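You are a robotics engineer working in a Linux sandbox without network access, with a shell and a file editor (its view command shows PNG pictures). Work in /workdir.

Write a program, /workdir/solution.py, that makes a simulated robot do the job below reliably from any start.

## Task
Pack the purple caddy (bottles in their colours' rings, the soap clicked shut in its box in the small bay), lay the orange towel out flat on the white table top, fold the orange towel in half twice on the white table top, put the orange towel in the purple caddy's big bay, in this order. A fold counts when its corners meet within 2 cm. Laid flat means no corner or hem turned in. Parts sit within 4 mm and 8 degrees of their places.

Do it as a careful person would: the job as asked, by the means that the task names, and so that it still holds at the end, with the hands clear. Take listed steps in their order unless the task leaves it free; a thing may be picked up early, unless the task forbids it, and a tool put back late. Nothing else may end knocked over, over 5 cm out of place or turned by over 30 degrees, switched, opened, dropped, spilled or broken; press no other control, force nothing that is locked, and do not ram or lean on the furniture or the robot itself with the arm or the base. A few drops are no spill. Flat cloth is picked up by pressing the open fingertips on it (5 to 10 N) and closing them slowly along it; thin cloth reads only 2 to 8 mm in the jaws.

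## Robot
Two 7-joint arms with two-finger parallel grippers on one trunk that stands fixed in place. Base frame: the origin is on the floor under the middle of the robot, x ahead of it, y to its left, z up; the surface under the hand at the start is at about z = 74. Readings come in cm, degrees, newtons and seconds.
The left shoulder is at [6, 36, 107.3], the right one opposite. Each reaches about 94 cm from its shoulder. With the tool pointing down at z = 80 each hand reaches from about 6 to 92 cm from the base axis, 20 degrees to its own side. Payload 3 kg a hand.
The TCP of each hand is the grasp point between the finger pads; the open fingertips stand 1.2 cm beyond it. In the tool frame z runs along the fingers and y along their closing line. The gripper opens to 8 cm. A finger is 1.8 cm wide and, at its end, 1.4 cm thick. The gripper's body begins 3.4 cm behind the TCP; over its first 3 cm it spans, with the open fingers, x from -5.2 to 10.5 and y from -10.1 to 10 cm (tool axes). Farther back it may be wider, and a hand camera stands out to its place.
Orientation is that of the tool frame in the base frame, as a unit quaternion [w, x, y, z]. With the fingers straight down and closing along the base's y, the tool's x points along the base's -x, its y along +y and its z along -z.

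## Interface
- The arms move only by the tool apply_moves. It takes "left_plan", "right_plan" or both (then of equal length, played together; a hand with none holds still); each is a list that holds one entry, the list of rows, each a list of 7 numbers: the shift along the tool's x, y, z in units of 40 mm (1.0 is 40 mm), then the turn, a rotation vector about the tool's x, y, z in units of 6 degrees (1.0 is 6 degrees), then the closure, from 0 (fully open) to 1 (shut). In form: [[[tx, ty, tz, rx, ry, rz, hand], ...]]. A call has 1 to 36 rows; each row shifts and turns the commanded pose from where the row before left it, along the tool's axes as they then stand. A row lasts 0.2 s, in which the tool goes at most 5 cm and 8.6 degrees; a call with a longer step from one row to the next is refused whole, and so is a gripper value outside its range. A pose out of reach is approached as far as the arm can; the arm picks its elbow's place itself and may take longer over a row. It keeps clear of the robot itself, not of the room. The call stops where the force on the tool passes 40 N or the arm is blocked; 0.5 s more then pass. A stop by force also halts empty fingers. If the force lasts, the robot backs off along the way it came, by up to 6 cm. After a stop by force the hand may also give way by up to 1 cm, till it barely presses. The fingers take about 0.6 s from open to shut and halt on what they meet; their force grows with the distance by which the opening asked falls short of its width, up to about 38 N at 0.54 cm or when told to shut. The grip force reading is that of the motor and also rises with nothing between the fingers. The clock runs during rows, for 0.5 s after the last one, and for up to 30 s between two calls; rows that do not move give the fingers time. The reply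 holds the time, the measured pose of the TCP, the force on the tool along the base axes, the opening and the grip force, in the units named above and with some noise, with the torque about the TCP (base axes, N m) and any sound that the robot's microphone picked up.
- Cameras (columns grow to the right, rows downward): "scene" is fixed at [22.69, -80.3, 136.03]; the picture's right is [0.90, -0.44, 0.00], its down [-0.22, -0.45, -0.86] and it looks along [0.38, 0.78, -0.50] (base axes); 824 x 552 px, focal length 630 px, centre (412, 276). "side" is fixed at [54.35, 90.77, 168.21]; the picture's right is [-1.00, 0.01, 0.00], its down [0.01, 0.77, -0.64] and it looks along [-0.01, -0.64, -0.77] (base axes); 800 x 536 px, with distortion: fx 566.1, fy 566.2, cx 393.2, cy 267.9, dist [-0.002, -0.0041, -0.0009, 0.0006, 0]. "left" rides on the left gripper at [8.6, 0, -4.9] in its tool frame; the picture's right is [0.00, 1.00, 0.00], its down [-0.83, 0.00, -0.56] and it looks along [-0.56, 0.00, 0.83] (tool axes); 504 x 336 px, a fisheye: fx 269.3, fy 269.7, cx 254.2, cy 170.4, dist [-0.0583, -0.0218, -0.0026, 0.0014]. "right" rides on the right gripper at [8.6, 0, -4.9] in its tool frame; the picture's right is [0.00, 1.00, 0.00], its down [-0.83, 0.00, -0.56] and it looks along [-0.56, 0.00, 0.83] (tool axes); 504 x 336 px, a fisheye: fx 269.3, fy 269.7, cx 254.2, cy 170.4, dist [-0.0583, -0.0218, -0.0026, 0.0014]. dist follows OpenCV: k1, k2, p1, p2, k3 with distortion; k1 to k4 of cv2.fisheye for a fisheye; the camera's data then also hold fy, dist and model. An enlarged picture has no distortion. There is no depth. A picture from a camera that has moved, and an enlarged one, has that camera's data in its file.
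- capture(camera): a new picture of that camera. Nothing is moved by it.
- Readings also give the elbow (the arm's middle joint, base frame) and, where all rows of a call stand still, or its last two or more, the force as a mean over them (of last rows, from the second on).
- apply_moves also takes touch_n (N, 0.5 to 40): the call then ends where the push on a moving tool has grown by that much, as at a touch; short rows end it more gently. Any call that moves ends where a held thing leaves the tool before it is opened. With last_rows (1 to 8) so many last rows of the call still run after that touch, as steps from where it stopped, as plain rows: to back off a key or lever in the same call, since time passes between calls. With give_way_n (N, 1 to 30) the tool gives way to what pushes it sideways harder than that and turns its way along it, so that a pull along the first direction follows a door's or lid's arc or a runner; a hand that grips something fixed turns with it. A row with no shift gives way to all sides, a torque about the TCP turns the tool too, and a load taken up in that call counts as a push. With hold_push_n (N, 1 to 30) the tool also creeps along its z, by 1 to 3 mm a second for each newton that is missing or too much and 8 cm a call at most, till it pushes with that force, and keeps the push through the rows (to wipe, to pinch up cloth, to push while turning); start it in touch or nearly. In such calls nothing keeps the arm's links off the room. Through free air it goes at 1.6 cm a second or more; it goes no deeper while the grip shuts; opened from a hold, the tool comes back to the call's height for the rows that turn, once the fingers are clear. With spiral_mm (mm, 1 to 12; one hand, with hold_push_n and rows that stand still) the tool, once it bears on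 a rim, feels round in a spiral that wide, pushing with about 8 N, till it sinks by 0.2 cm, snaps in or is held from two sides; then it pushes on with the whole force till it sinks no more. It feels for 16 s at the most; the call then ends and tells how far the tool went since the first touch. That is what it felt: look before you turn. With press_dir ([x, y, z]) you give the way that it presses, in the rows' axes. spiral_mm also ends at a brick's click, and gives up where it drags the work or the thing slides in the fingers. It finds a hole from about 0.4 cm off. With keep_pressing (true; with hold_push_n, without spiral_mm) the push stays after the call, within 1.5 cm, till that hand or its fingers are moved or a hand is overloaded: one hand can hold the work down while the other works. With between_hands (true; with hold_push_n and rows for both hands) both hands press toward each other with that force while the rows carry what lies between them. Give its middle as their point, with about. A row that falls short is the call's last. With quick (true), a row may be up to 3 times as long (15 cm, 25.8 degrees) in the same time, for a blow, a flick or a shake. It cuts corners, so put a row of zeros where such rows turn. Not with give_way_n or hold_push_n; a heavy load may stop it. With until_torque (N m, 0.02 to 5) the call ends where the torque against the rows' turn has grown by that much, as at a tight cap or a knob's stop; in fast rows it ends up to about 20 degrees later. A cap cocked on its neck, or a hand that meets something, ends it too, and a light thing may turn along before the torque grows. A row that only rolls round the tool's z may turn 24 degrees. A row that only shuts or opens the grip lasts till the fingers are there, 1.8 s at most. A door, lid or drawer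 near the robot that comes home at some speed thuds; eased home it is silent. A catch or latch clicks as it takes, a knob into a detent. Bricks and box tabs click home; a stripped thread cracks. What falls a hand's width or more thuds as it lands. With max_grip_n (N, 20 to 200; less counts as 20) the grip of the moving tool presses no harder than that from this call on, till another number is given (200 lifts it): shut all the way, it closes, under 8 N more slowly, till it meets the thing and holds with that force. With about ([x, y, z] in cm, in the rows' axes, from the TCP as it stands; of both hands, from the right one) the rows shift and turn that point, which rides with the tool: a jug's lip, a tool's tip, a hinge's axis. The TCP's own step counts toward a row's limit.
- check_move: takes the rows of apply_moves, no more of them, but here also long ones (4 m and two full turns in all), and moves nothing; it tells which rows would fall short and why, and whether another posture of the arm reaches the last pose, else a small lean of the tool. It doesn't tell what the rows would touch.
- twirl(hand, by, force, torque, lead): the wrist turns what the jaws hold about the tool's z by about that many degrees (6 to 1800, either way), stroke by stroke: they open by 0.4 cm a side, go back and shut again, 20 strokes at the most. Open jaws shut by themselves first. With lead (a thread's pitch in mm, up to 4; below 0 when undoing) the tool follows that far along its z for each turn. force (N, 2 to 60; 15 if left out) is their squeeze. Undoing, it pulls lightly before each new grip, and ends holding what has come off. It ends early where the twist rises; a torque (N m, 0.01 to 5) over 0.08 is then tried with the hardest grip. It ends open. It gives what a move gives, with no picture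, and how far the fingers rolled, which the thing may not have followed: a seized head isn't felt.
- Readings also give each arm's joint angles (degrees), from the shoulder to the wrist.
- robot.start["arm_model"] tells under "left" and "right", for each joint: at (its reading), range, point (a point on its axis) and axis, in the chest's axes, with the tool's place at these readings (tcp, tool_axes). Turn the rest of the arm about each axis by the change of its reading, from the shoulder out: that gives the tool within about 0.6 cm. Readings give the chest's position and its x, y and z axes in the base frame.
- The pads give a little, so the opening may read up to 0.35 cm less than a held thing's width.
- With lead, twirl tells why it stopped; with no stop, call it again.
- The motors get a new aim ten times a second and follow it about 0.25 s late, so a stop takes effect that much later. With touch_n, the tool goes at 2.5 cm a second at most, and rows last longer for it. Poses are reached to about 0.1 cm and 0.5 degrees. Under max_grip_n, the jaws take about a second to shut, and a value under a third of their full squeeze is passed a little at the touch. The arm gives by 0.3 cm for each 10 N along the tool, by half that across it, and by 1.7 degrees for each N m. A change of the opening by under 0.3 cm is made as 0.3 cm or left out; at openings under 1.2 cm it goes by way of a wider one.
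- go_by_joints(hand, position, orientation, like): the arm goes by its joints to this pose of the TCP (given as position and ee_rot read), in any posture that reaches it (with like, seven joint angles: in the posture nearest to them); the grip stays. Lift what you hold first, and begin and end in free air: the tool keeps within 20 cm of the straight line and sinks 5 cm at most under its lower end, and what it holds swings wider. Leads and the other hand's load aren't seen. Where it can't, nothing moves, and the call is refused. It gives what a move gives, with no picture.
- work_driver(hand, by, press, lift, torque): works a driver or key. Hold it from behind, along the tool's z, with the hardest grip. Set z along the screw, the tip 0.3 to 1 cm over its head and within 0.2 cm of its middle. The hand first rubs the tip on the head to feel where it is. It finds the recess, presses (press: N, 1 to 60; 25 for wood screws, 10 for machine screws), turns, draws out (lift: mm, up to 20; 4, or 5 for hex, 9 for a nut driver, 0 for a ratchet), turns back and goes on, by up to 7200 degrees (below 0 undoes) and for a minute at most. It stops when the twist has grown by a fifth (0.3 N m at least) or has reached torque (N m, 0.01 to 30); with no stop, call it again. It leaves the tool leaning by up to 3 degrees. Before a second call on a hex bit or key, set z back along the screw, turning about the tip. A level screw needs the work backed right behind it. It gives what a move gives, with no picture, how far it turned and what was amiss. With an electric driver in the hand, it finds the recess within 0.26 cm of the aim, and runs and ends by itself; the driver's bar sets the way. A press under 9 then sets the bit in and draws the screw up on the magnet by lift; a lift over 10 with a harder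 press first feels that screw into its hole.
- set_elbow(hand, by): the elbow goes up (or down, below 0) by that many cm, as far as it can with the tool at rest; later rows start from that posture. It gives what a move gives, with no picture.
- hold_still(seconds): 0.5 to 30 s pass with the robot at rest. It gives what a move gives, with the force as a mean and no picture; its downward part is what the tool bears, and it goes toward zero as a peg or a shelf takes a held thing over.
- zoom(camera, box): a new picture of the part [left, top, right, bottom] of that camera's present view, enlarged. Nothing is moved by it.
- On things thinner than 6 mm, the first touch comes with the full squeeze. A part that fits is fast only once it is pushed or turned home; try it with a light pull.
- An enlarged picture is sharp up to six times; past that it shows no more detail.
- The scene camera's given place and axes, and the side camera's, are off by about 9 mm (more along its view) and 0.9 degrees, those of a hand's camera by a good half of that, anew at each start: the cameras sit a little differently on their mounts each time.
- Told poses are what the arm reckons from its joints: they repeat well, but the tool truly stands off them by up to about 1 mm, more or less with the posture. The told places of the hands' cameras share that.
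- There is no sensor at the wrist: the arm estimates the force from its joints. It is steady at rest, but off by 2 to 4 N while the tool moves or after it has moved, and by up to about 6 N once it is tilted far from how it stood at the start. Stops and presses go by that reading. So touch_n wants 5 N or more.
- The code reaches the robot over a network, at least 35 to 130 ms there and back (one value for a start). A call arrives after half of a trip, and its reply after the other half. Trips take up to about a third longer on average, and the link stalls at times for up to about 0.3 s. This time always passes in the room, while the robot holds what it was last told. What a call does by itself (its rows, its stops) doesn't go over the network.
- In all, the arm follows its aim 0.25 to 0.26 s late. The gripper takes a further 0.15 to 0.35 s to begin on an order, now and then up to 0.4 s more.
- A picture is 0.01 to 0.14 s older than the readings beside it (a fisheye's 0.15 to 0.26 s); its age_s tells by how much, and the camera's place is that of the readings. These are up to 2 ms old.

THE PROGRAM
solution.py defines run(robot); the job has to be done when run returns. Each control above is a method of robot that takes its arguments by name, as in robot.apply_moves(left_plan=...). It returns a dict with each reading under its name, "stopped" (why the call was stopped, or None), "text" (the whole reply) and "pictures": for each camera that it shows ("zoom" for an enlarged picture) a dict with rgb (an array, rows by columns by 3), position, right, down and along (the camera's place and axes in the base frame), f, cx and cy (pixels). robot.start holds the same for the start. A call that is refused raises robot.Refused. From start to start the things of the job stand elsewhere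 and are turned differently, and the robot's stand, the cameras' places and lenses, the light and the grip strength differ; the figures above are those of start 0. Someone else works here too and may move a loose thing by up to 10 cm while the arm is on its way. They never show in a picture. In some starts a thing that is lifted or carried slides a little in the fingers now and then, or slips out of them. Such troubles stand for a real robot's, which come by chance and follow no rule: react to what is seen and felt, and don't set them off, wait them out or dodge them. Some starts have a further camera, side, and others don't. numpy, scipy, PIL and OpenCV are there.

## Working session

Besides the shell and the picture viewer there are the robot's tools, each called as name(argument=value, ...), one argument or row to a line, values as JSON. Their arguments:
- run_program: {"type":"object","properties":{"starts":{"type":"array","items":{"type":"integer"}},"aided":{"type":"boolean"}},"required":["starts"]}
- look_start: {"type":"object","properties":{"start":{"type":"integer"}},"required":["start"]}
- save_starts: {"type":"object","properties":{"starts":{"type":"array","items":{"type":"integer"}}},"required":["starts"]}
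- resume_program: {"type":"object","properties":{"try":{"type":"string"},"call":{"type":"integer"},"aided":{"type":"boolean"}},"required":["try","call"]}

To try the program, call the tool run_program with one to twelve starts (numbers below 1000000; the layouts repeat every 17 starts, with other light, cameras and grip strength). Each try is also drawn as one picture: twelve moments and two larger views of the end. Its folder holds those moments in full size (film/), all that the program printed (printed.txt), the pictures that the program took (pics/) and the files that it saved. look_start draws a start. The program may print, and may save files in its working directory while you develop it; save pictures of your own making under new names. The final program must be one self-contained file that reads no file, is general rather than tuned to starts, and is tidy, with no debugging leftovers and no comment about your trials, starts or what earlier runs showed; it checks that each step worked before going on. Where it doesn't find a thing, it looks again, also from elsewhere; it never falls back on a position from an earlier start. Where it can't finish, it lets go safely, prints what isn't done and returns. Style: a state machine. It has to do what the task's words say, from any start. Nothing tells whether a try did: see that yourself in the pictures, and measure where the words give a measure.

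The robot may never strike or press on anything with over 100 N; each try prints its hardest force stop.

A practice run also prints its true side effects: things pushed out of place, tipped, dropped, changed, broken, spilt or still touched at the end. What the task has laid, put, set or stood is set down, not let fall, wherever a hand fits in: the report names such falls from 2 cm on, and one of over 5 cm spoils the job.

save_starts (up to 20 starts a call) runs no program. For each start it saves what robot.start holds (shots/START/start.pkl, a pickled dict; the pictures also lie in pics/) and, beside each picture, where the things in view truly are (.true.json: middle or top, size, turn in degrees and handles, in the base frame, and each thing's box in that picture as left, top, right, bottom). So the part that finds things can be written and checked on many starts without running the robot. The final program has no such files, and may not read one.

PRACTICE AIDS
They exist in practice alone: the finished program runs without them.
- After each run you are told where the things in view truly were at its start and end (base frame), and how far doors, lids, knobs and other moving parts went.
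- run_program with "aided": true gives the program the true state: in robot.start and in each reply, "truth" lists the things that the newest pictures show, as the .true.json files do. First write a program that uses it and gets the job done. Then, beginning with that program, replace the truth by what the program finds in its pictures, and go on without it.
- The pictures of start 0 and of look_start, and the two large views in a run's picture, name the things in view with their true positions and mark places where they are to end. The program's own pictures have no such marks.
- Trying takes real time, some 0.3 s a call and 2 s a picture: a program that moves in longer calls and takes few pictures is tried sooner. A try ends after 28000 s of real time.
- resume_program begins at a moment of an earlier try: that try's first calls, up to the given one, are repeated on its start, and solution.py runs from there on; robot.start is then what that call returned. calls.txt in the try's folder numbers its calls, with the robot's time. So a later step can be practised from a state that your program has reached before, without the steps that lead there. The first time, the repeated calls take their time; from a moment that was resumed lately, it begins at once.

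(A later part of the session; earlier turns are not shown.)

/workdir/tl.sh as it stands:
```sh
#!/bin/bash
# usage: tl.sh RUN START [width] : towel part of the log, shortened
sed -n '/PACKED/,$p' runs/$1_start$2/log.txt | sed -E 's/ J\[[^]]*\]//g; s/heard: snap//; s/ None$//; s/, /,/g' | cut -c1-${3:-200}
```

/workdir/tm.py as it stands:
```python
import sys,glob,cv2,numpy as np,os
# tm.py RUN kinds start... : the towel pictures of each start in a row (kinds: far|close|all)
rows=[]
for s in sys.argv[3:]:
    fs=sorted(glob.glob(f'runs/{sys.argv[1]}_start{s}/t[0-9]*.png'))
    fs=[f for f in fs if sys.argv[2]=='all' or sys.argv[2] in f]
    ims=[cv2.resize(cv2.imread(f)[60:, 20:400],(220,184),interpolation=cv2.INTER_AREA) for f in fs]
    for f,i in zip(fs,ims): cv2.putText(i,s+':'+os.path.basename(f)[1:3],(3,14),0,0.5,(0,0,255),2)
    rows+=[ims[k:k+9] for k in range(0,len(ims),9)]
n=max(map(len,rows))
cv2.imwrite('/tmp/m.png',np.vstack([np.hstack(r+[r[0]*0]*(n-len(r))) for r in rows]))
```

View /tmp/m.png

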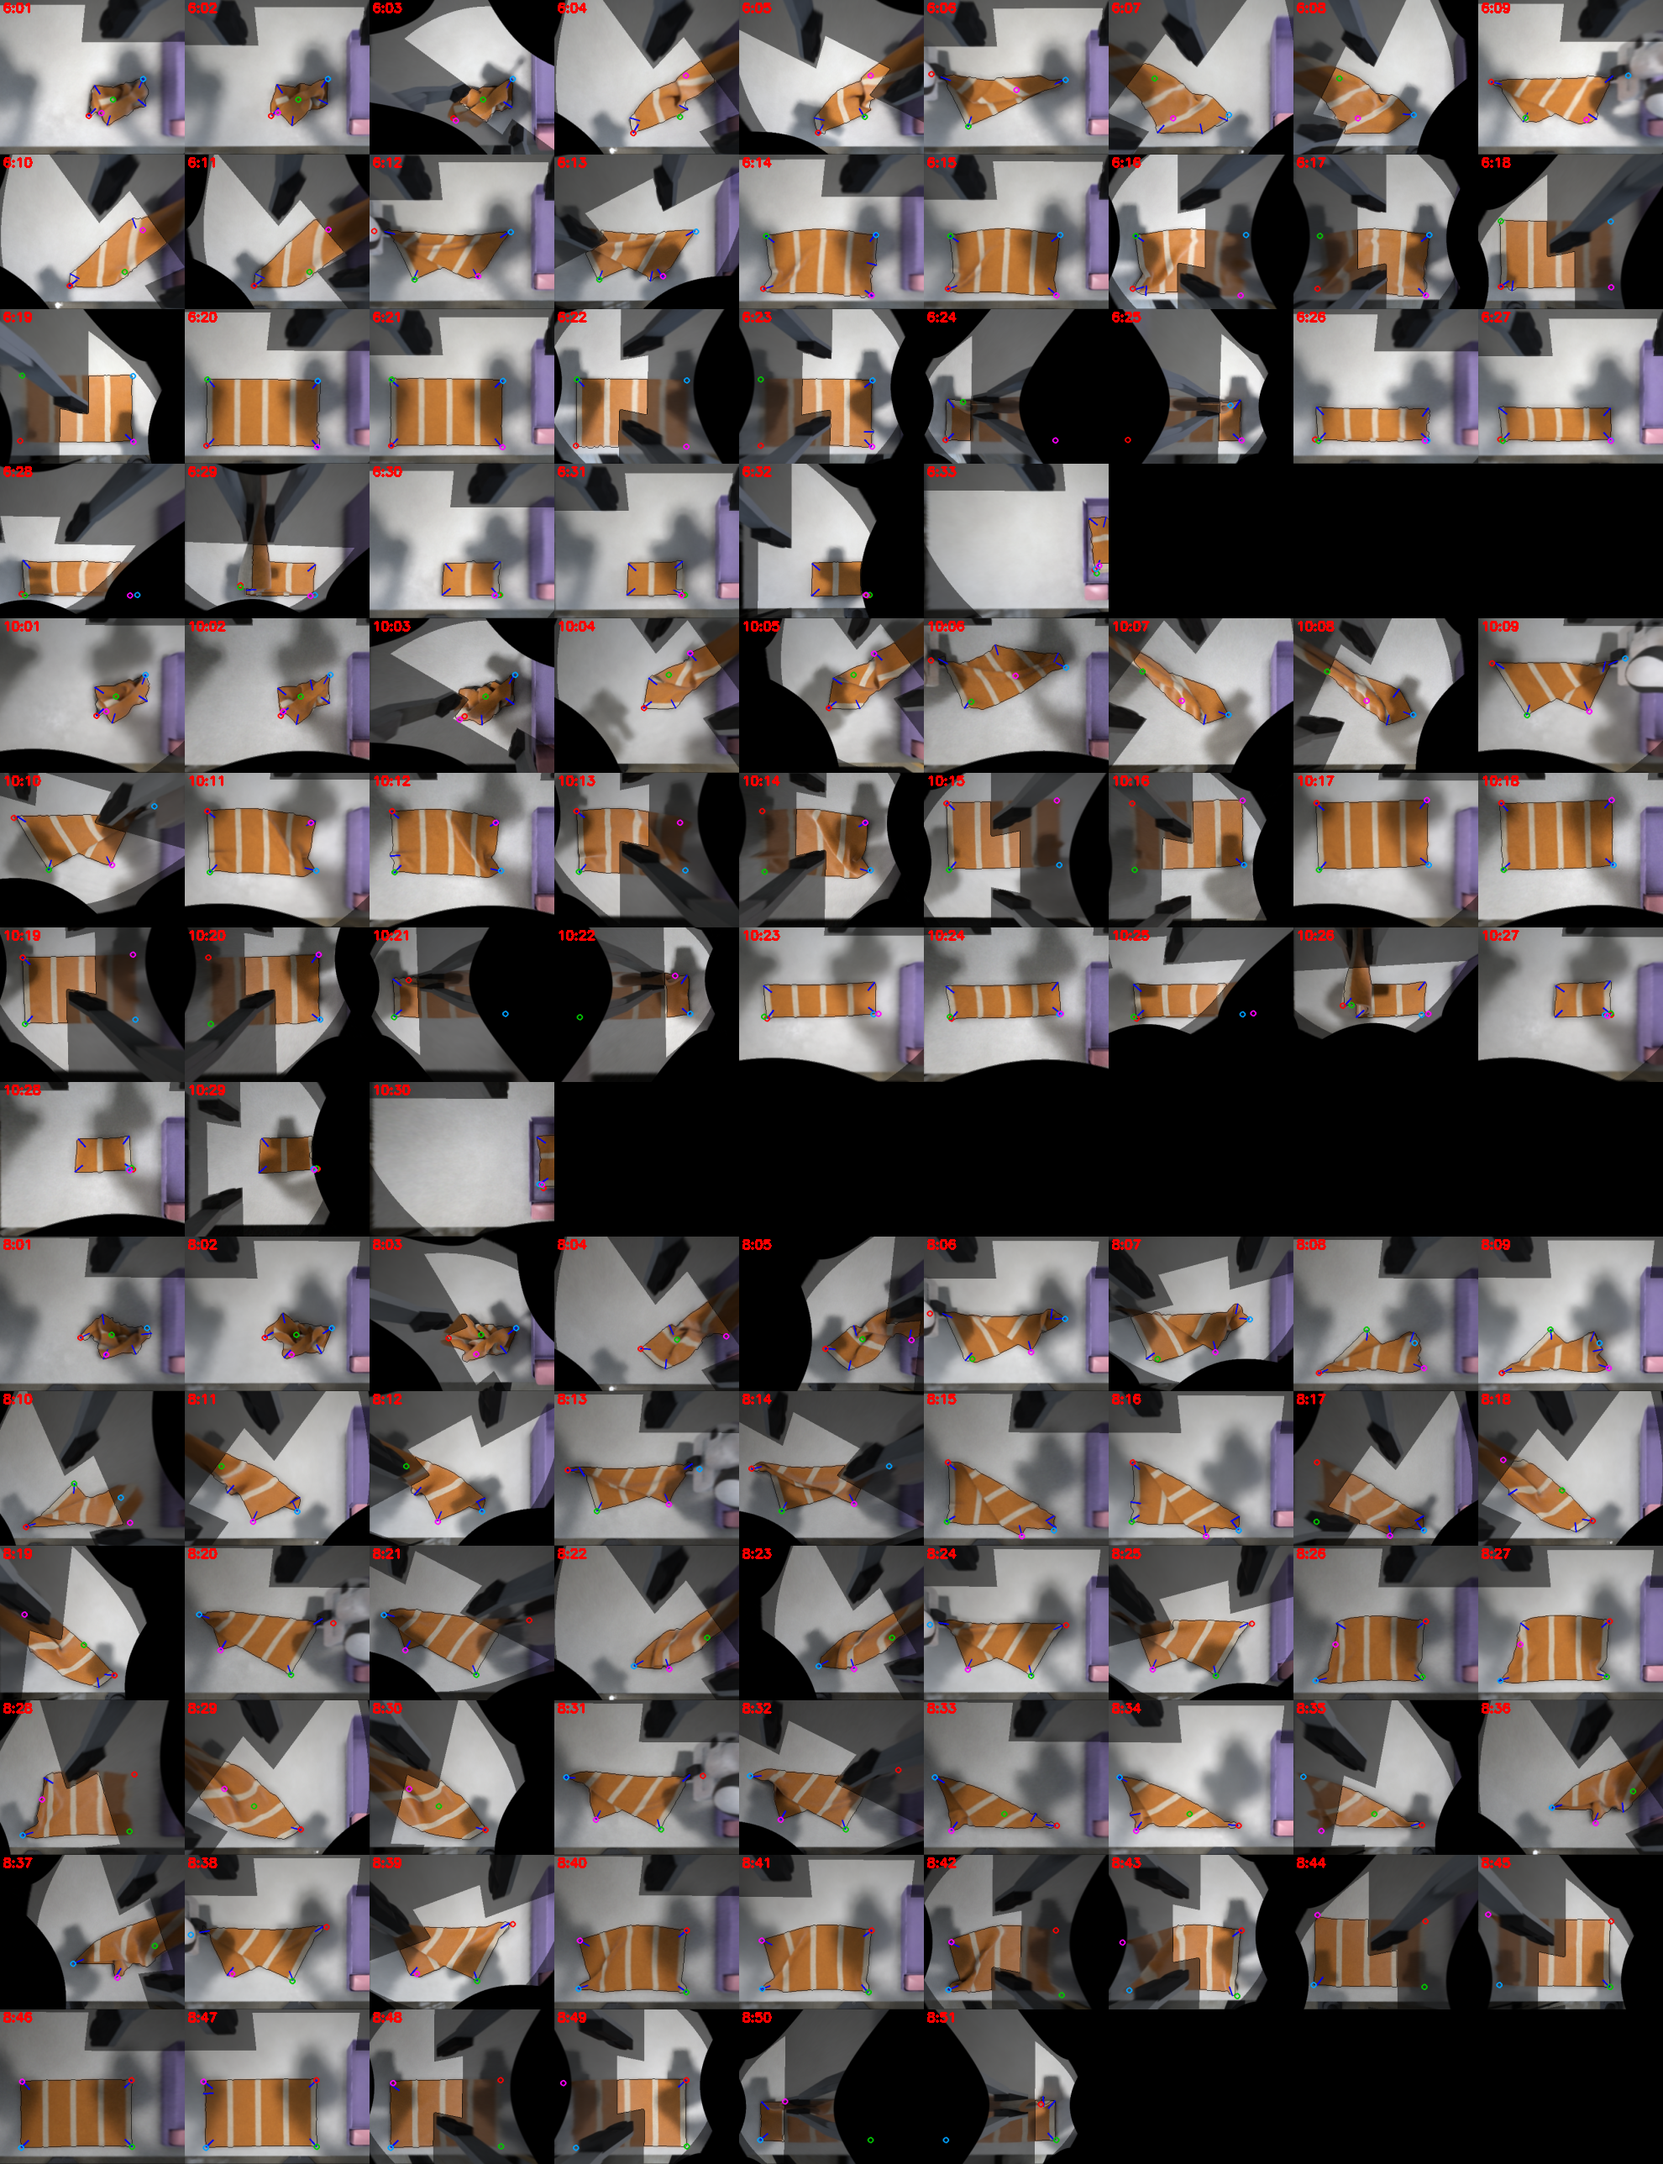

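```bash
cd /workdir; python3 tm.py 041 all 1 3; cp /tmp/m.png /tmp/m1.png; python3 tm.py 041 all 15 ; for s in 0 7; do ./tl.sh 041 $s 250 | grep -E "SETBACK|trailing|pinched" | head -5; done; for s in 1 3 15 8; do echo "== $s"; ./tl.sh 041 $s 150 | grep -E "SETBACK|stretched|trailing|pinched|tips" | sed -E 's/F\[[^]]*\]//g'; done
```

```text
[ 299] pinched 319.9 l [61.19,20.34,76.03] F[0.6,-2.0,2.0] w1.05 
[ 351]    trailing 44.0 [[[53.12,33.85],0.27],[[52.92,42.05],0.38],[[67.12,37.45],0.41]] [17.79,11.26,6.67]
[ 404]    trailing 24.0 [[[36.72,15.25],0.25],[[45.72,13.85],0.36],[[55.52,18.85],0.39],[[60.92,28.45],0.39],[[62.52,42.85],0.25]] [22.47,18.34,8.54,-2.4,-15.01]
[ 410] SETBACK the right hand did not get to [40.1 17.3 93. ]: None 374.0 l [54.98,29.75,82.1] F[1.0,-1.1,0.7] w0.95 r [40.14,13.04,96.41] F[-0.7,-0.4,2.1] w8.0 
[ 481]    trailing 24.0 [[[36.92,15.45],0.27],[[46.52,12.85],0.28],[[52.12,16.05],0.39],[[55.52,22.45],0.37],[[62.12,29.45],0.39],[[64.52,38.25],0.36],[[62.52,42.85],0.24]] [22.19,18.68,12.81,5.63,-3.91,-12.45,-15.01]
[ 263] pinched 318.9 l [65.58,15.99,75.74] F[-0.1,-0.2,1.4] w1.37 
[ 321]    trailing 44.0 [[[52.56,29.86],0.35],[[49.96,35.86],0.39],[[60.36,28.86],0.38]] [18.05,14.7,14.29]
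[ 385]    trailing 24.05 [[[42.96,7.46],0.37],[[37.96,19.66],0.37],[[51.36,9.66],0.4],[[58.16,13.46],0.32],[[68.36,26.86],0.36],[[68.96,35.26],0.28],[[63.56,39.46],0.3]] [21.87,14.91,15.17,8.11,-8.73,-15.89,-16.13]
[ 393] SETBACK the right hand did not get to [43.4 11.4 93. ]: None 371.7 l [56.59,24.51,82.19] F[-0.9,-0.1,-0.2] w1.22 r [42.72,8.11,95.85] F[0.9,-1.2,-1.1] w8.02 
[ 455]    trailing 24.05 [[[44.76,6.86],0.31],[[37.16,14.46],0.36],[[39.56,19.66],0.4],[[59.16,13.86],0.31],[[66.16,25.46],0.37],[[63.36,40.06],0.24],[[67.96,35.46],0.31]] [21.3,19.59,13.97,7.2,-6.3,-16.5,-15.46]
== 1
[ 291]    tips [[[68.13,-20.88],0.25],[[48.33,-5.88],0.29],[[66.13,0.72],0.29],[[54.33,3.72],0.31],[[55.93,-19.28],0.32],[[66.93,-10.28],0.35]] hem
[ 321] pinched 344.6 r [65.0,-18.58,75.72]  w0.35 
[ 359]    trailing 44.0 [[[43.93,3.92],0.27],[[41.93,-4.48],0.39],[[51.93,0.92],0.41],[[59.73,-9.28],0.33],[[67.73,-16.88],0.32]] [38.78,33.14,31.66,1
[ 384] pinched 385.7 l [45.97,0.21,75.69]  w0.49 
[ 400] stretched 47.0 394.4 l [38.65,29.75,110.0]  w0.49 r [38.64,-17.21,109.98]  w0.32 
[ 433]    trailing [[[44.53,18.92],0.3,22.63]]
[ 489]    trailing 44.0 [[[44.33,-8.88],0.28],[[51.13,-8.28],0.4],[[57.13,27.92],0.39]] [41.35,36.88,4.02]
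[ 531] pinched 462.1 r [46.83,-5.9,75.76]  w0.46 
[ 547] stretched 47.0 469.3 l [38.59,29.67,109.87]  w0.46 r [38.65,-17.29,109.94]  w0.43 
[ 583]    trailing [[[44.73,-6.28],0.3,22.51],[[45.73,18.92],0.38,39.74]]
[ 633]    trailing 44.0 [[[38.13,8.72],0.16]] [46.06]
[ 659] pinched 527.3 l [40.07,5.4,75.46]  w0.55 
[ 675] stretched 47.0 534.5 l [38.67,29.69,110.04]  w0.52 r [38.54,-17.24,109.87]  w0.43 
[ 718]    trailing [[[44.73,-3.48],0.3,37.73],[[48.13,20.72],0.3,18.61]]
[ 762] pinched 574.5 r [48.8,-2.6,75.78]  w0.32 
[ 780] stretched 36.3 581.9 l [70.63,24.44,109.95]  w0.52 r [70.61,-11.89,110.0]  w0.23  stopped in row 9 (left hand):
[ 818]    tips [[[44.93,28.32],0.16],[[42.73,-15.68],0.26],[[67.93,-17.48],0.28]] hem
[ 846] pinched 629.4 l [45.64,23.1,75.42]  w0.52 
[ 895]    trailing 44.0 [[[53.93,-7.08],0.26],[[47.33,6.72],0.17],[[52.33,19.32],0.4],[[70.13,12.12],0.4]] [34.27,26.94,13.8,9.22]
[ 949] pinched 672.3 r [56.37,-4.09,75.75]  w0.29 
[ 970] stretched 47.0 681.2 l [38.72,29.76,110.04]  w0.49 r [38.66,-17.35,109.98]  w0.29 
[1013]    trailing [[[43.33,-4.48],0.3,24.56],[[47.13,16.32],0.4,36.79]]
[1075]    trailing 44.0 [[[47.93,10.52],0.23],[[48.13,-15.48],0.3],[[58.73,-20.88],0.39]] [41.78,20.59,10.01]
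[1113] pinched 739.6 l [49.26,7.39,75.78]  w0.7 
[1138] stretched 47.0 746.7 l [38.71,29.7,110.03]  w0.58 r [38.58,-17.35,109.95]  w0.26 
[1186]    trailing [[[42.53,-4.08],0.29,39.46],[[46.53,19.72],0.3,20.48]]
[1224] pinched 781.9 r [46.38,-3.03,75.78]  w0.32 
[1238] stretched 36.7 787.9 l [70.51,24.53,109.94]  w0.58 r [70.37,-12.17,110.03]  w0.32  stopped in row 8 (left hand)
[1283]    tips [[[41.53,28.32],0.2],[[43.53,-15.48],0.25],[[68.13,-16.88],0.29]] hem
[1345] pinched 850.0 r [42.47,23.62,75.5]  w0.72 
[1410]    trailing 44.0 [[[56.53,0.32],0.31],[[50.93,-6.88],0.41],[[50.53,-25.68],0.37]] [28.48,25.92,10.92]
[1468] pinched 888.9 l [56.82,-3.6,75.83]  w0.72 
[1500] stretched 41.1 898.1 l [38.58,26.7,110.18]  w0.7 r [38.63,-14.35,109.98]  w0.7  stopped in row 20 (left hand): t
[1572]    trailing 44.0 [[[43.93,-7.28],0.25],[[48.93,-7.48],0.37],[[45.93,6.72],0.34]] [40.28,37.52,27.76]
[1607] pinched 939.0 r [47.19,-5.08,75.54]  w0.46 
[1625] stretched 47.0 946.0 l [38.58,29.77,109.98]  w0.7 r [38.68,-17.23,110.02]  w0.46 
[1685]    trailing [[[48.73,-6.88],0.29,18.66],[[48.73,20.92],0.29,40.18]]
[1727] pinched 987.1 l [52.66,19.14,75.73]  w0.41 
[1737] stretched 36.9 992.5 l [70.65,24.74,109.86]  w0.38 r [70.7,-12.13,109.84]  w0.46  stopped in row 7 (right hand): 
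[1849] pinched 1104.5 l [66.23,26.38,75.7]  w0.46 r [66.32,-13.33,75.67]  w1.13 
[1911] pinched 1155.6 l [50.58,26.54,76.14]  w0.46 
[1949]    tips [[[43.33,-13.68],0.28],[[56.73,-13.48],0.3],[[56.93,9.52],0.3],[[43.73,13.32],0.3]] hem
[1974] pinched 1209.1 l [46.28,-11.04,76.38]  w0.41 
[2021]    trailing 44.0 [[[40.93,-11.68],0.27],[[71.73,17.12],0.4]] [45.61,4.23]
[2066] pinched 1255.1 r [42.43,-7.92,75.9]  w0.61 
== 3
[ 282]    tips [[[72.71,-1.54],0.24],[[86.91,-24.74],0.27],[[85.31,-3.94],0.3],[[68.51,-9.74],0.31],[[77.11,-24.74],0.32]] hem
[ 305] pinched 391.3 r [74.54,-5.2,76.15]  w1.25 
[ 366]    trailing 44.0 [[[76.91,-16.54],0.3],[[67.51,-24.14],0.39]] [13.58,12.92]
[ 417]    trailing 24.0 [[[53.11,0.66],0.38],[[61.11,5.06],0.33],[[52.51,-6.74],0.39],[[61.31,-19.54],0.4],[[73.91,-11.74],0.39],[[73.51,-27.34],0.3]]
[ 422] SETBACK the left hand did not get to [56.6 -1.3 93. ]: None 446.4 l [55.0,0.57,95.08]  w8.0 r [66.29,-16.21,82.13] F[-0.8,-1.0
[ 471]    trailing 24.0 [[[59.11,7.66],0.31],[[51.11,-0.14],0.28],[[53.51,-9.34],0.33],[[60.91,-19.34],0.39],[[74.71,-18.94],0.38],[[75.91,-27.34],0.2
[ 504] pinched 488.2 l [58.91,3.7,76.02]  w0.95 
[ 523] stretched 27.5 495.0 l [49.9,15.01,110.01]  w0.88 r [49.84,-12.51,110.02]  w0.65  stopped in row 10 (left hand)
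[ 571]    trailing 44.0 [[[56.91,-1.94],0.27],[[55.71,6.06],0.41],[[78.11,8.66],0.4]] [30.9,25.11,9.89]
[ 613] pinched 538.2 r [58.81,1.59,75.69]  w0.45 
[ 636] stretched 42.3 547.3 l [50.04,22.4,110.15]  w0.8 r [49.88,-19.94,110.0]  w0.45  stopped in row 20 (right hand):
[ 680]    trailing 44.0 [[[60.11,3.26],0.28],[[55.31,0.26],0.39]] [39.47,39.85]
[ 716] pinched 585.7 l [58.28,-0.56,76.02]  w0.82 
[ 737] stretched 45.0 593.3 l [50.0,23.66,110.09]  w0.82 r [50.09,-21.34,110.14]  w0.45  stopped in row 15 (right hand
[ 786]    trailing 44.0 [[[60.71,-7.94],0.3],[[59.71,0.46],0.34]] [33.53,27.31]
[ 831] pinched 635.0 r [63.48,-5.61,75.74]  w0.53 
[ 861] stretched 45.4 644.4 l [50.03,23.84,110.13]  w0.75 r [49.95,-21.57,110.02]  w0.5  stopped in row 19 (left hand
[ 911]    trailing 44.0 [[[51.91,4.26],0.28],[[59.91,4.26],0.38]] [45.08,40.4]
[ 947] pinched 684.0 l [54.92,1.68,75.73]  w0.47 
[ 965] stretched 47.0 691.2 l [50.03,24.86,109.94]  w0.47 r [50.03,-22.2,110.0]  w0.5 
[1026]    trailing [[[55.51,-10.74],0.29,39.9],[[57.51,14.46],0.3,20.88]]
[1064] pinched 725.8 r [59.47,-9.46,75.78]  w0.45 
[1081] stretched 36.8 731.5 l [81.91,19.55,109.78]  w0.47 r [81.72,-17.23,109.92]  w0.4  stopped in row 7 (right hand
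[1285] pinched 861.8 l [78.04,21.11,76.12]  w0.28 r [77.81,-18.57,75.68]  w0.97 
[1372] pinched 906.5 l [59.53,20.83,76.29]  w0.5 
[1412]    tips [[[48.71,-2.14],0.28],[[55.11,-19.54],0.29],[[68.51,-19.14],0.3],[[68.11,4.26],0.31],[[52.91,8.26],0.33]] hem
[1464] pinched 958.6 r [65.53,-16.44,76.01]  w0.8 
[1523]    trailing 44.0 [[[59.51,-4.34],0.19],[[56.31,-9.74],0.28],[[58.11,-16.34],0.4]] [33.66,31.15,24.75]
[1557] pinched 995.9 l [62.6,-6.97,75.67]  w0.65 
[1582] stretched 42.5 1004.3 l [49.94,22.46,110.01]  w0.53 r [49.89,-20.07,109.93]  w0.72  stopped in row 18 (right han
[1635]    trailing 44.0 [[[51.71,-11.54],0.28]] [41.72]
[1672] pinched 1050.7 r [53.41,-8.15,75.64]  w0.0 
[1672] SETBACK the right hand has no hold of the towel 1050.7 l [78.09,20.91,89.02]  w0.5 r [53.41,-8.15,75.64]  w0.0 
[1674] SETBACK the right hand did not get to [53.3 -7.9 93. ]: stopped in row 3 (right hand): the held thing left the tool; the commanded pose is now 
[1707]    tips [[[50.91,-11.54],0.27],[[82.91,23.46],0.27],[[57.91,16.86],0.35],[[82.11,8.66],0.39],[[83.91,16.06],0.4]] hem
[1724] pinched 1101.0 r [52.78,-7.72,75.68]  w0.45 
[1759]    trailing 44.0 [[[54.11,5.26],0.28]] [44.6]
[1789] pinched 1145.0 l [56.98,2.34,75.65]  w0.35 
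== 15
[ 310]    tips [[[49.7,-22.16],0.27],[[56.3,-1.76],0.29],[[38.3,-0.96],0.31],[[46.3,5.44],0.33],[[38.5,-15.16],0.37]] hem
[ 327] pinched 364.8 r [47.93,-18.51,75.72]  w0.49 
[ 371]    trailing 44.0 [[[50.1,2.44],0.27],[[45.1,-11.16],0.41],[[61.7,-5.96],0.35],[[66.5,-19.36],0.35]] [33.97,25.87,20.37,6.7]
[ 400] pinched 403.6 l [51.12,-1.52,75.71]  w0.45 
[ 421] stretched 47.0 413.2 l [38.65,29.65,110.02]  w0.45 r [38.69,-17.15,110.07]  w0.49 
[ 462]    trailing [[[49.1,-8.36],0.3,39.96],[[46.1,21.24],0.35,20.29]]
[ 516] pinched 459.7 r [52.89,-6.8,75.64]  w0.17 
[ 523] SETBACK the right hand has no hold of the towel 463.3 l [70.62,22.03,109.9]  w0.45 r [70.57,-9.89,109.96]  w0.
[ 570]    trailing 44.0 [[[51.9,-8.56],0.26],[[46.9,6.24],0.19],[[50.5,15.24],0.41]] [36.64,27.57,18.17]
[ 605] pinched 503.8 r [52.97,-5.28,75.62]  w0.73 
[ 627] stretched 47.0 511.3 l [38.65,29.67,110.06]  w0.45 r [38.65,-17.29,109.99]  w0.73 
[ 683]    trailing [[[48.5,-8.16],0.28,18.3],[[46.5,18.64],0.38,39.13]]
[ 745]    trailing 44.0 [[[42.9,9.64],0.17],[[48.3,-22.16],0.3]] [44.02,15.08]
[ 792] pinched 575.2 l [44.18,6.02,75.47]  w0.7 
[ 813] stretched 47.0 582.6 l [38.66,29.65,110.07]  w0.66 r [38.59,-17.29,110.07]  w0.7 
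[ 855]    trailing [[[48.1,-6.76],0.28,38.93],[[46.5,19.84],0.29,20.45]]
[ 886] pinched 617.2 r [51.79,-5.48,75.67]  w0.42 
[ 902] stretched 37.0 624.1 l [70.61,24.72,109.96]  w0.66 r [70.61,-12.29,110.02]  w0.38  stopped in row 8 (right hand
[ 946]    tips [[[43.7,28.84],0.15],[[65.1,-18.56],0.24],[[41.3,-14.36],0.26],[[57.3,7.84],0.37],[[42.5,23.84],0.38]] hem
[ 964] pinched 671.0 l [44.05,23.46,75.55]  w0.73 
[1024]    trailing 44.0 [[[47.3,-10.76],0.18]] [41.12]
[1081] pinched 718.3 r [49.0,-7.46,75.46]  w0.7 
[1109] stretched 47.0 726.8 l [38.62,29.8,109.93]  w0.7 r [38.65,-17.27,109.95]  w0.66 
[1165]    trailing [[[50.1,-7.96],0.38,16.95],[[47.7,17.24],0.4,37.33]]
[1232]    trailing 44.0 [[[46.9,9.64],0.28],[[46.7,-20.36],0.31],[[59.7,-28.16],0.41]] [41.68,17.48,3.54]
[1265] pinched 786.3 l [48.41,5.89,75.74]  w0.49 
[1285] stretched 47.0 793.5 l [38.74,29.98,109.8]  w0.45 r [38.44,-17.24,109.84]  w0.66 
[1339]    trailing [[[45.9,-7.16],0.28,40.29],[[46.9,20.44],0.38,19.84]]
[1377] pinched 827.9 r [49.72,-5.4,75.78]  w0.32 
[1396] stretched 37.0 834.8 l [70.6,24.65,109.95]  w0.45 r [70.72,-12.3,109.83]  w0.32  stopped in row 8 (left hand): t
[1456]    tips [[[45.7,29.04],0.18],[[43.3,-14.76],0.26],[[68.5,-17.36],0.28]] hem
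[1494] pinched 883.2 l [44.17,23.83,75.52]  w0.49 
[1560]    trailing 44.0 [[[55.9,-6.56],0.29],[[47.5,4.64],0.17],[[49.9,18.24],0.4]] [32.68,28.52,16.09]
[1627] pinched 931.8 r [57.55,-2.97,75.78]  w0.42 
[1656] stretched 47.0 941.1 l [38.61,29.67,109.97]  w0.49 r [38.71,-17.23,109.96]  w0.38 
[1698]    trailing [[[43.3,-4.56],0.29,24.55],[[46.9,16.44],0.39,37.01]]
[1740]    trailing 44.0 [[[40.7,6.84],0.28],[[53.7,-24.36],0.36]] [43.04,10.14]
[1760] pinched 999.3 l [43.92,4.25,75.73]  w0.49 
[1772] stretched 47.0 1006.5 l [38.51,29.77,109.87]  w0.49 r [38.52,-17.22,109.89]  w0.38 
[1802]    trailing [[[42.9,-4.36],0.28,39.46],[[47.3,20.64],0.38,19.4]]
[1825] pinched 1042.1 r [46.97,-3.3,75.82]  w0.35 
[1838] stretched 36.7 1049.1 l [70.55,24.55,109.92]  w0.49 r [70.58,-12.16,109.88]  w0.32  stopped in row 8 (left hand)
[1865]    tips [[[44.5,29.44],0.19],[[41.5,-14.56],0.26],[[67.5,-18.16],0.28]] hem
[1893] pinched 1096.9 l [44.41,23.82,75.83]  w0.77 
[1934]    trailing 44.0 [[[51.9,-7.16],0.27],[[48.1,8.84],0.3],[[53.1,15.84],0.41]] [35.51,24.76,16.16]
[1964] pinched 1134.6 r [54.16,-3.89,75.67]  w0.63 
[1982] stretched 47.0 1143.2 l [38.63,29.86,110.06]  w0.73 r [38.67,-17.3,109.99]  w0.59 
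[2026]    trailing [[[47.3,19.64],0.37,39.65],[[46.7,-6.16],0.38,20.8]]
[2067]    trailing 44.0 [[[48.7,10.64],0.24],[[44.3,-15.16],0.3]] [41.44,23.1]
[2092] pinched 1209.3 l [49.32,7.21,75.72]  w0.8 
[2105] stretched 47.0 1216.5 l [38.67,29.72,110.08]  w0.66 r [38.56,-17.24,109.96]  w0.59 
[2145]    trailing [[[45.7,19.44],0.29,21.34],[[47.5,-6.16],0.39,38.66]]
[2185]    trailing 44.0 [[[51.3,-11.96],0.24],[[49.9,14.64],0.39],[[51.5,19.44],0.35]] [39.75,19.0,14.18]
[2208] pinched 1280.3 r [53.22,-8.52,75.52]  w0.63 
== 8
[ 287]    tips [[[61.54,-17.41],0.27],[[67.74,2.59],0.28],[[57.74,9.99],0.3],[[49.34,1.99],0.31],[[51.14,-13.41],0.33]] hem
[ 308] pinched 330.2 r [59.09,-14.11,75.78]  w0.7 
[ 347]    trailing 44.0 [[[53.14,7.39],0.27],[[44.74,-2.81],0.39],[[62.74,-4.41],0.41]] [33.11,29.76,17.92]
[ 374] pinched 371.0 l [52.85,3.33,75.72]  w0.48 
[ 391] stretched 47.0 379.4 l [40.2,34.68,109.94]  w0.48 r [40.28,-12.3,110.04]  w0.67 
[ 437]    trailing [[[52.14,-1.21],0.29,37.33],[[48.14,25.79],0.37,19.96]]
[ 468] pinched 417.8 r [55.99,0.0,75.92]  w0.67 
[ 485] stretched 36.7 425.1 l [72.16,29.57,109.96]  w0.48 r [72.23,-7.17,109.93]  w0.52  stopped in row 10 (left hand)
[ 522]    tips [[[43.14,32.99],0.16],[[45.14,-10.41],0.28],[[60.94,13.19],0.28],[[59.94,-4.81],0.29],[[52.94,-8.21],0.37]] hem
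[ 544] pinched 473.4 l [44.71,28.38,75.46]  w0.67 
[ 592]    trailing 44.0 [[[49.94,-3.41],0.27],[[55.34,-4.41],0.37],[[45.94,14.99],0.28],[[57.34,25.39],0.33]] [38.51,36.16,25.94,10.83]
[ 624] pinched 513.5 r [53.52,-1.44,75.98]  w0.81 
[ 645] stretched 47.0 521.9 l [40.18,34.57,109.95]  w0.59 r [40.0,-12.13,109.94]  w0.63 
[ 696]    trailing [[[49.94,25.39],0.29,39.91],[[53.14,-4.21],0.3,15.08]]
[ 736] pinched 565.9 l [53.6,23.25,75.74]  w0.33 
[ 751] stretched 37.1 571.4 l [72.13,29.8,109.91]  w0.33 r [72.01,-7.26,109.95]  w0.59  stopped in row 8 (right hand)
[ 793]    tips [[[42.94,-11.41],0.27],[[69.74,32.99],0.27],[[45.54,33.59],0.27],[[39.94,2.59],0.31],[[47.94,-10.61],0.35]] hem
[ 836] pinched 628.1 l [45.21,-8.06,76.38]  w0.89 
[ 903]    trailing 44.0 [[[45.94,-3.81],0.3],[[41.14,2.59],0.38],[[56.54,30.39],0.41]] [41.18,38.8,7.25]
[ 937] pinched 668.0 r [46.36,0.04,75.7]  w0.48 
[ 955] stretched 47.0 675.1 l [40.07,34.9,109.65]  w0.78 r [40.25,-12.36,109.99]  w0.44 
[1037]    trailing [[[46.14,-0.81],0.27,22.86],[[56.54,27.99],0.3,40.13]]
[1098] pinched 719.3 l [60.03,26.23,75.67]  w0.0 
[1098] SETBACK the left hand has no hold of the towel 719.3 l [60.03,26.23,75.67]  w0.0 r [66.62,-10.81,77.0]  w0.44 
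[1173]    trailing 44.0 [[[49.74,9.99],0.27],[[48.74,-4.21],0.36]] [37.21,26.28]
[1217] pinched 762.1 l [51.85,6.5,75.68]  w0.48 
[1241] stretched 47.0 769.4 l [40.28,34.65,109.95]  w0.48 r [40.13,-12.34,109.89]  w0.44 
[1307]    trailing [[[48.74,24.99],0.29,19.72],[[45.94,-1.41],0.3,40.33]]
[1347] pinched 804.2 r [49.71,0.1,75.79]  w0.41 
[1365] stretched 36.2 811.0 l [72.21,29.3,109.92]  w0.48 r [72.05,-6.94,110.01]  w0.37  stopped in row 6 (left hand): th
[1427]    tips [[[43.54,34.39],0.16],[[45.34,-10.01],0.26],[[68.34,-11.01],0.3],[[67.34,25.39],0.38]] hem
[1476] pinched 868.8 l [44.8,29.58,75.44]  w0.48 
[1542]    trailing 44.0 [[[45.94,-4.81],0.29]] [41.99]
[1586] pinched 908.5 r [46.86,-0.85,75.74]  w0.44 
[1606] stretched 47.0 915.5 l [40.21,34.71,109.98]  w0.48 r [40.28,-12.3,109.96]  w0.44 
[1652]    trailing [[[50.14,25.79],0.27,40.19],[[46.14,-0.61],0.28,22.95]]
[1692] pinched 950.9 l [53.87,23.66,75.77]  w0.33 
[1703] stretched 33.4 955.5 l [72.24,27.92,109.88]  w0.3 r [72.29,-5.5,109.95]  w0.44  stopped in row 3 (left hand): t
[1751]    tips [[[47.34,-11.21],0.17],[[67.54,37.99],0.21],[[45.74,31.59],0.25],[[52.74,-3.21],0.37]] hem
[1767] pinched 1001.5 r [47.51,-5.59,75.36]  w0.48 
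[1807]    trailing 44.0 [[[54.94,12.39],0.19],[[49.14,-4.81],0.22],[[53.14,-16.81],0.34]] [36.11,25.56,13.49]
[1845] pinched 1044.2 l [56.26,8.74,75.41]  w0.52 
[1866] stretched 47.0 1051.8 l [40.24,34.74,109.91]  w0.48 r [40.26,-12.41,110.06]  w0.44 
[1907]    trailing [[[47.54,-1.61],0.29,39.7],[[49.54,25.39],0.37,18.83]]
[1937] pinched 1087.9 r [51.28,0.21,75.77]  w0.41 
[1955] stretched 37.5 1096.2 l [72.17,29.97,109.94]  w0.48 r [72.11,-7.55,110.0]  w0.37  stopped in row 8 (left hand):
[2069] pinched 1200.4 l [67.56,31.32,75.63]  w0.55 r [68.09,-8.15,75.65]  w0.96 
```

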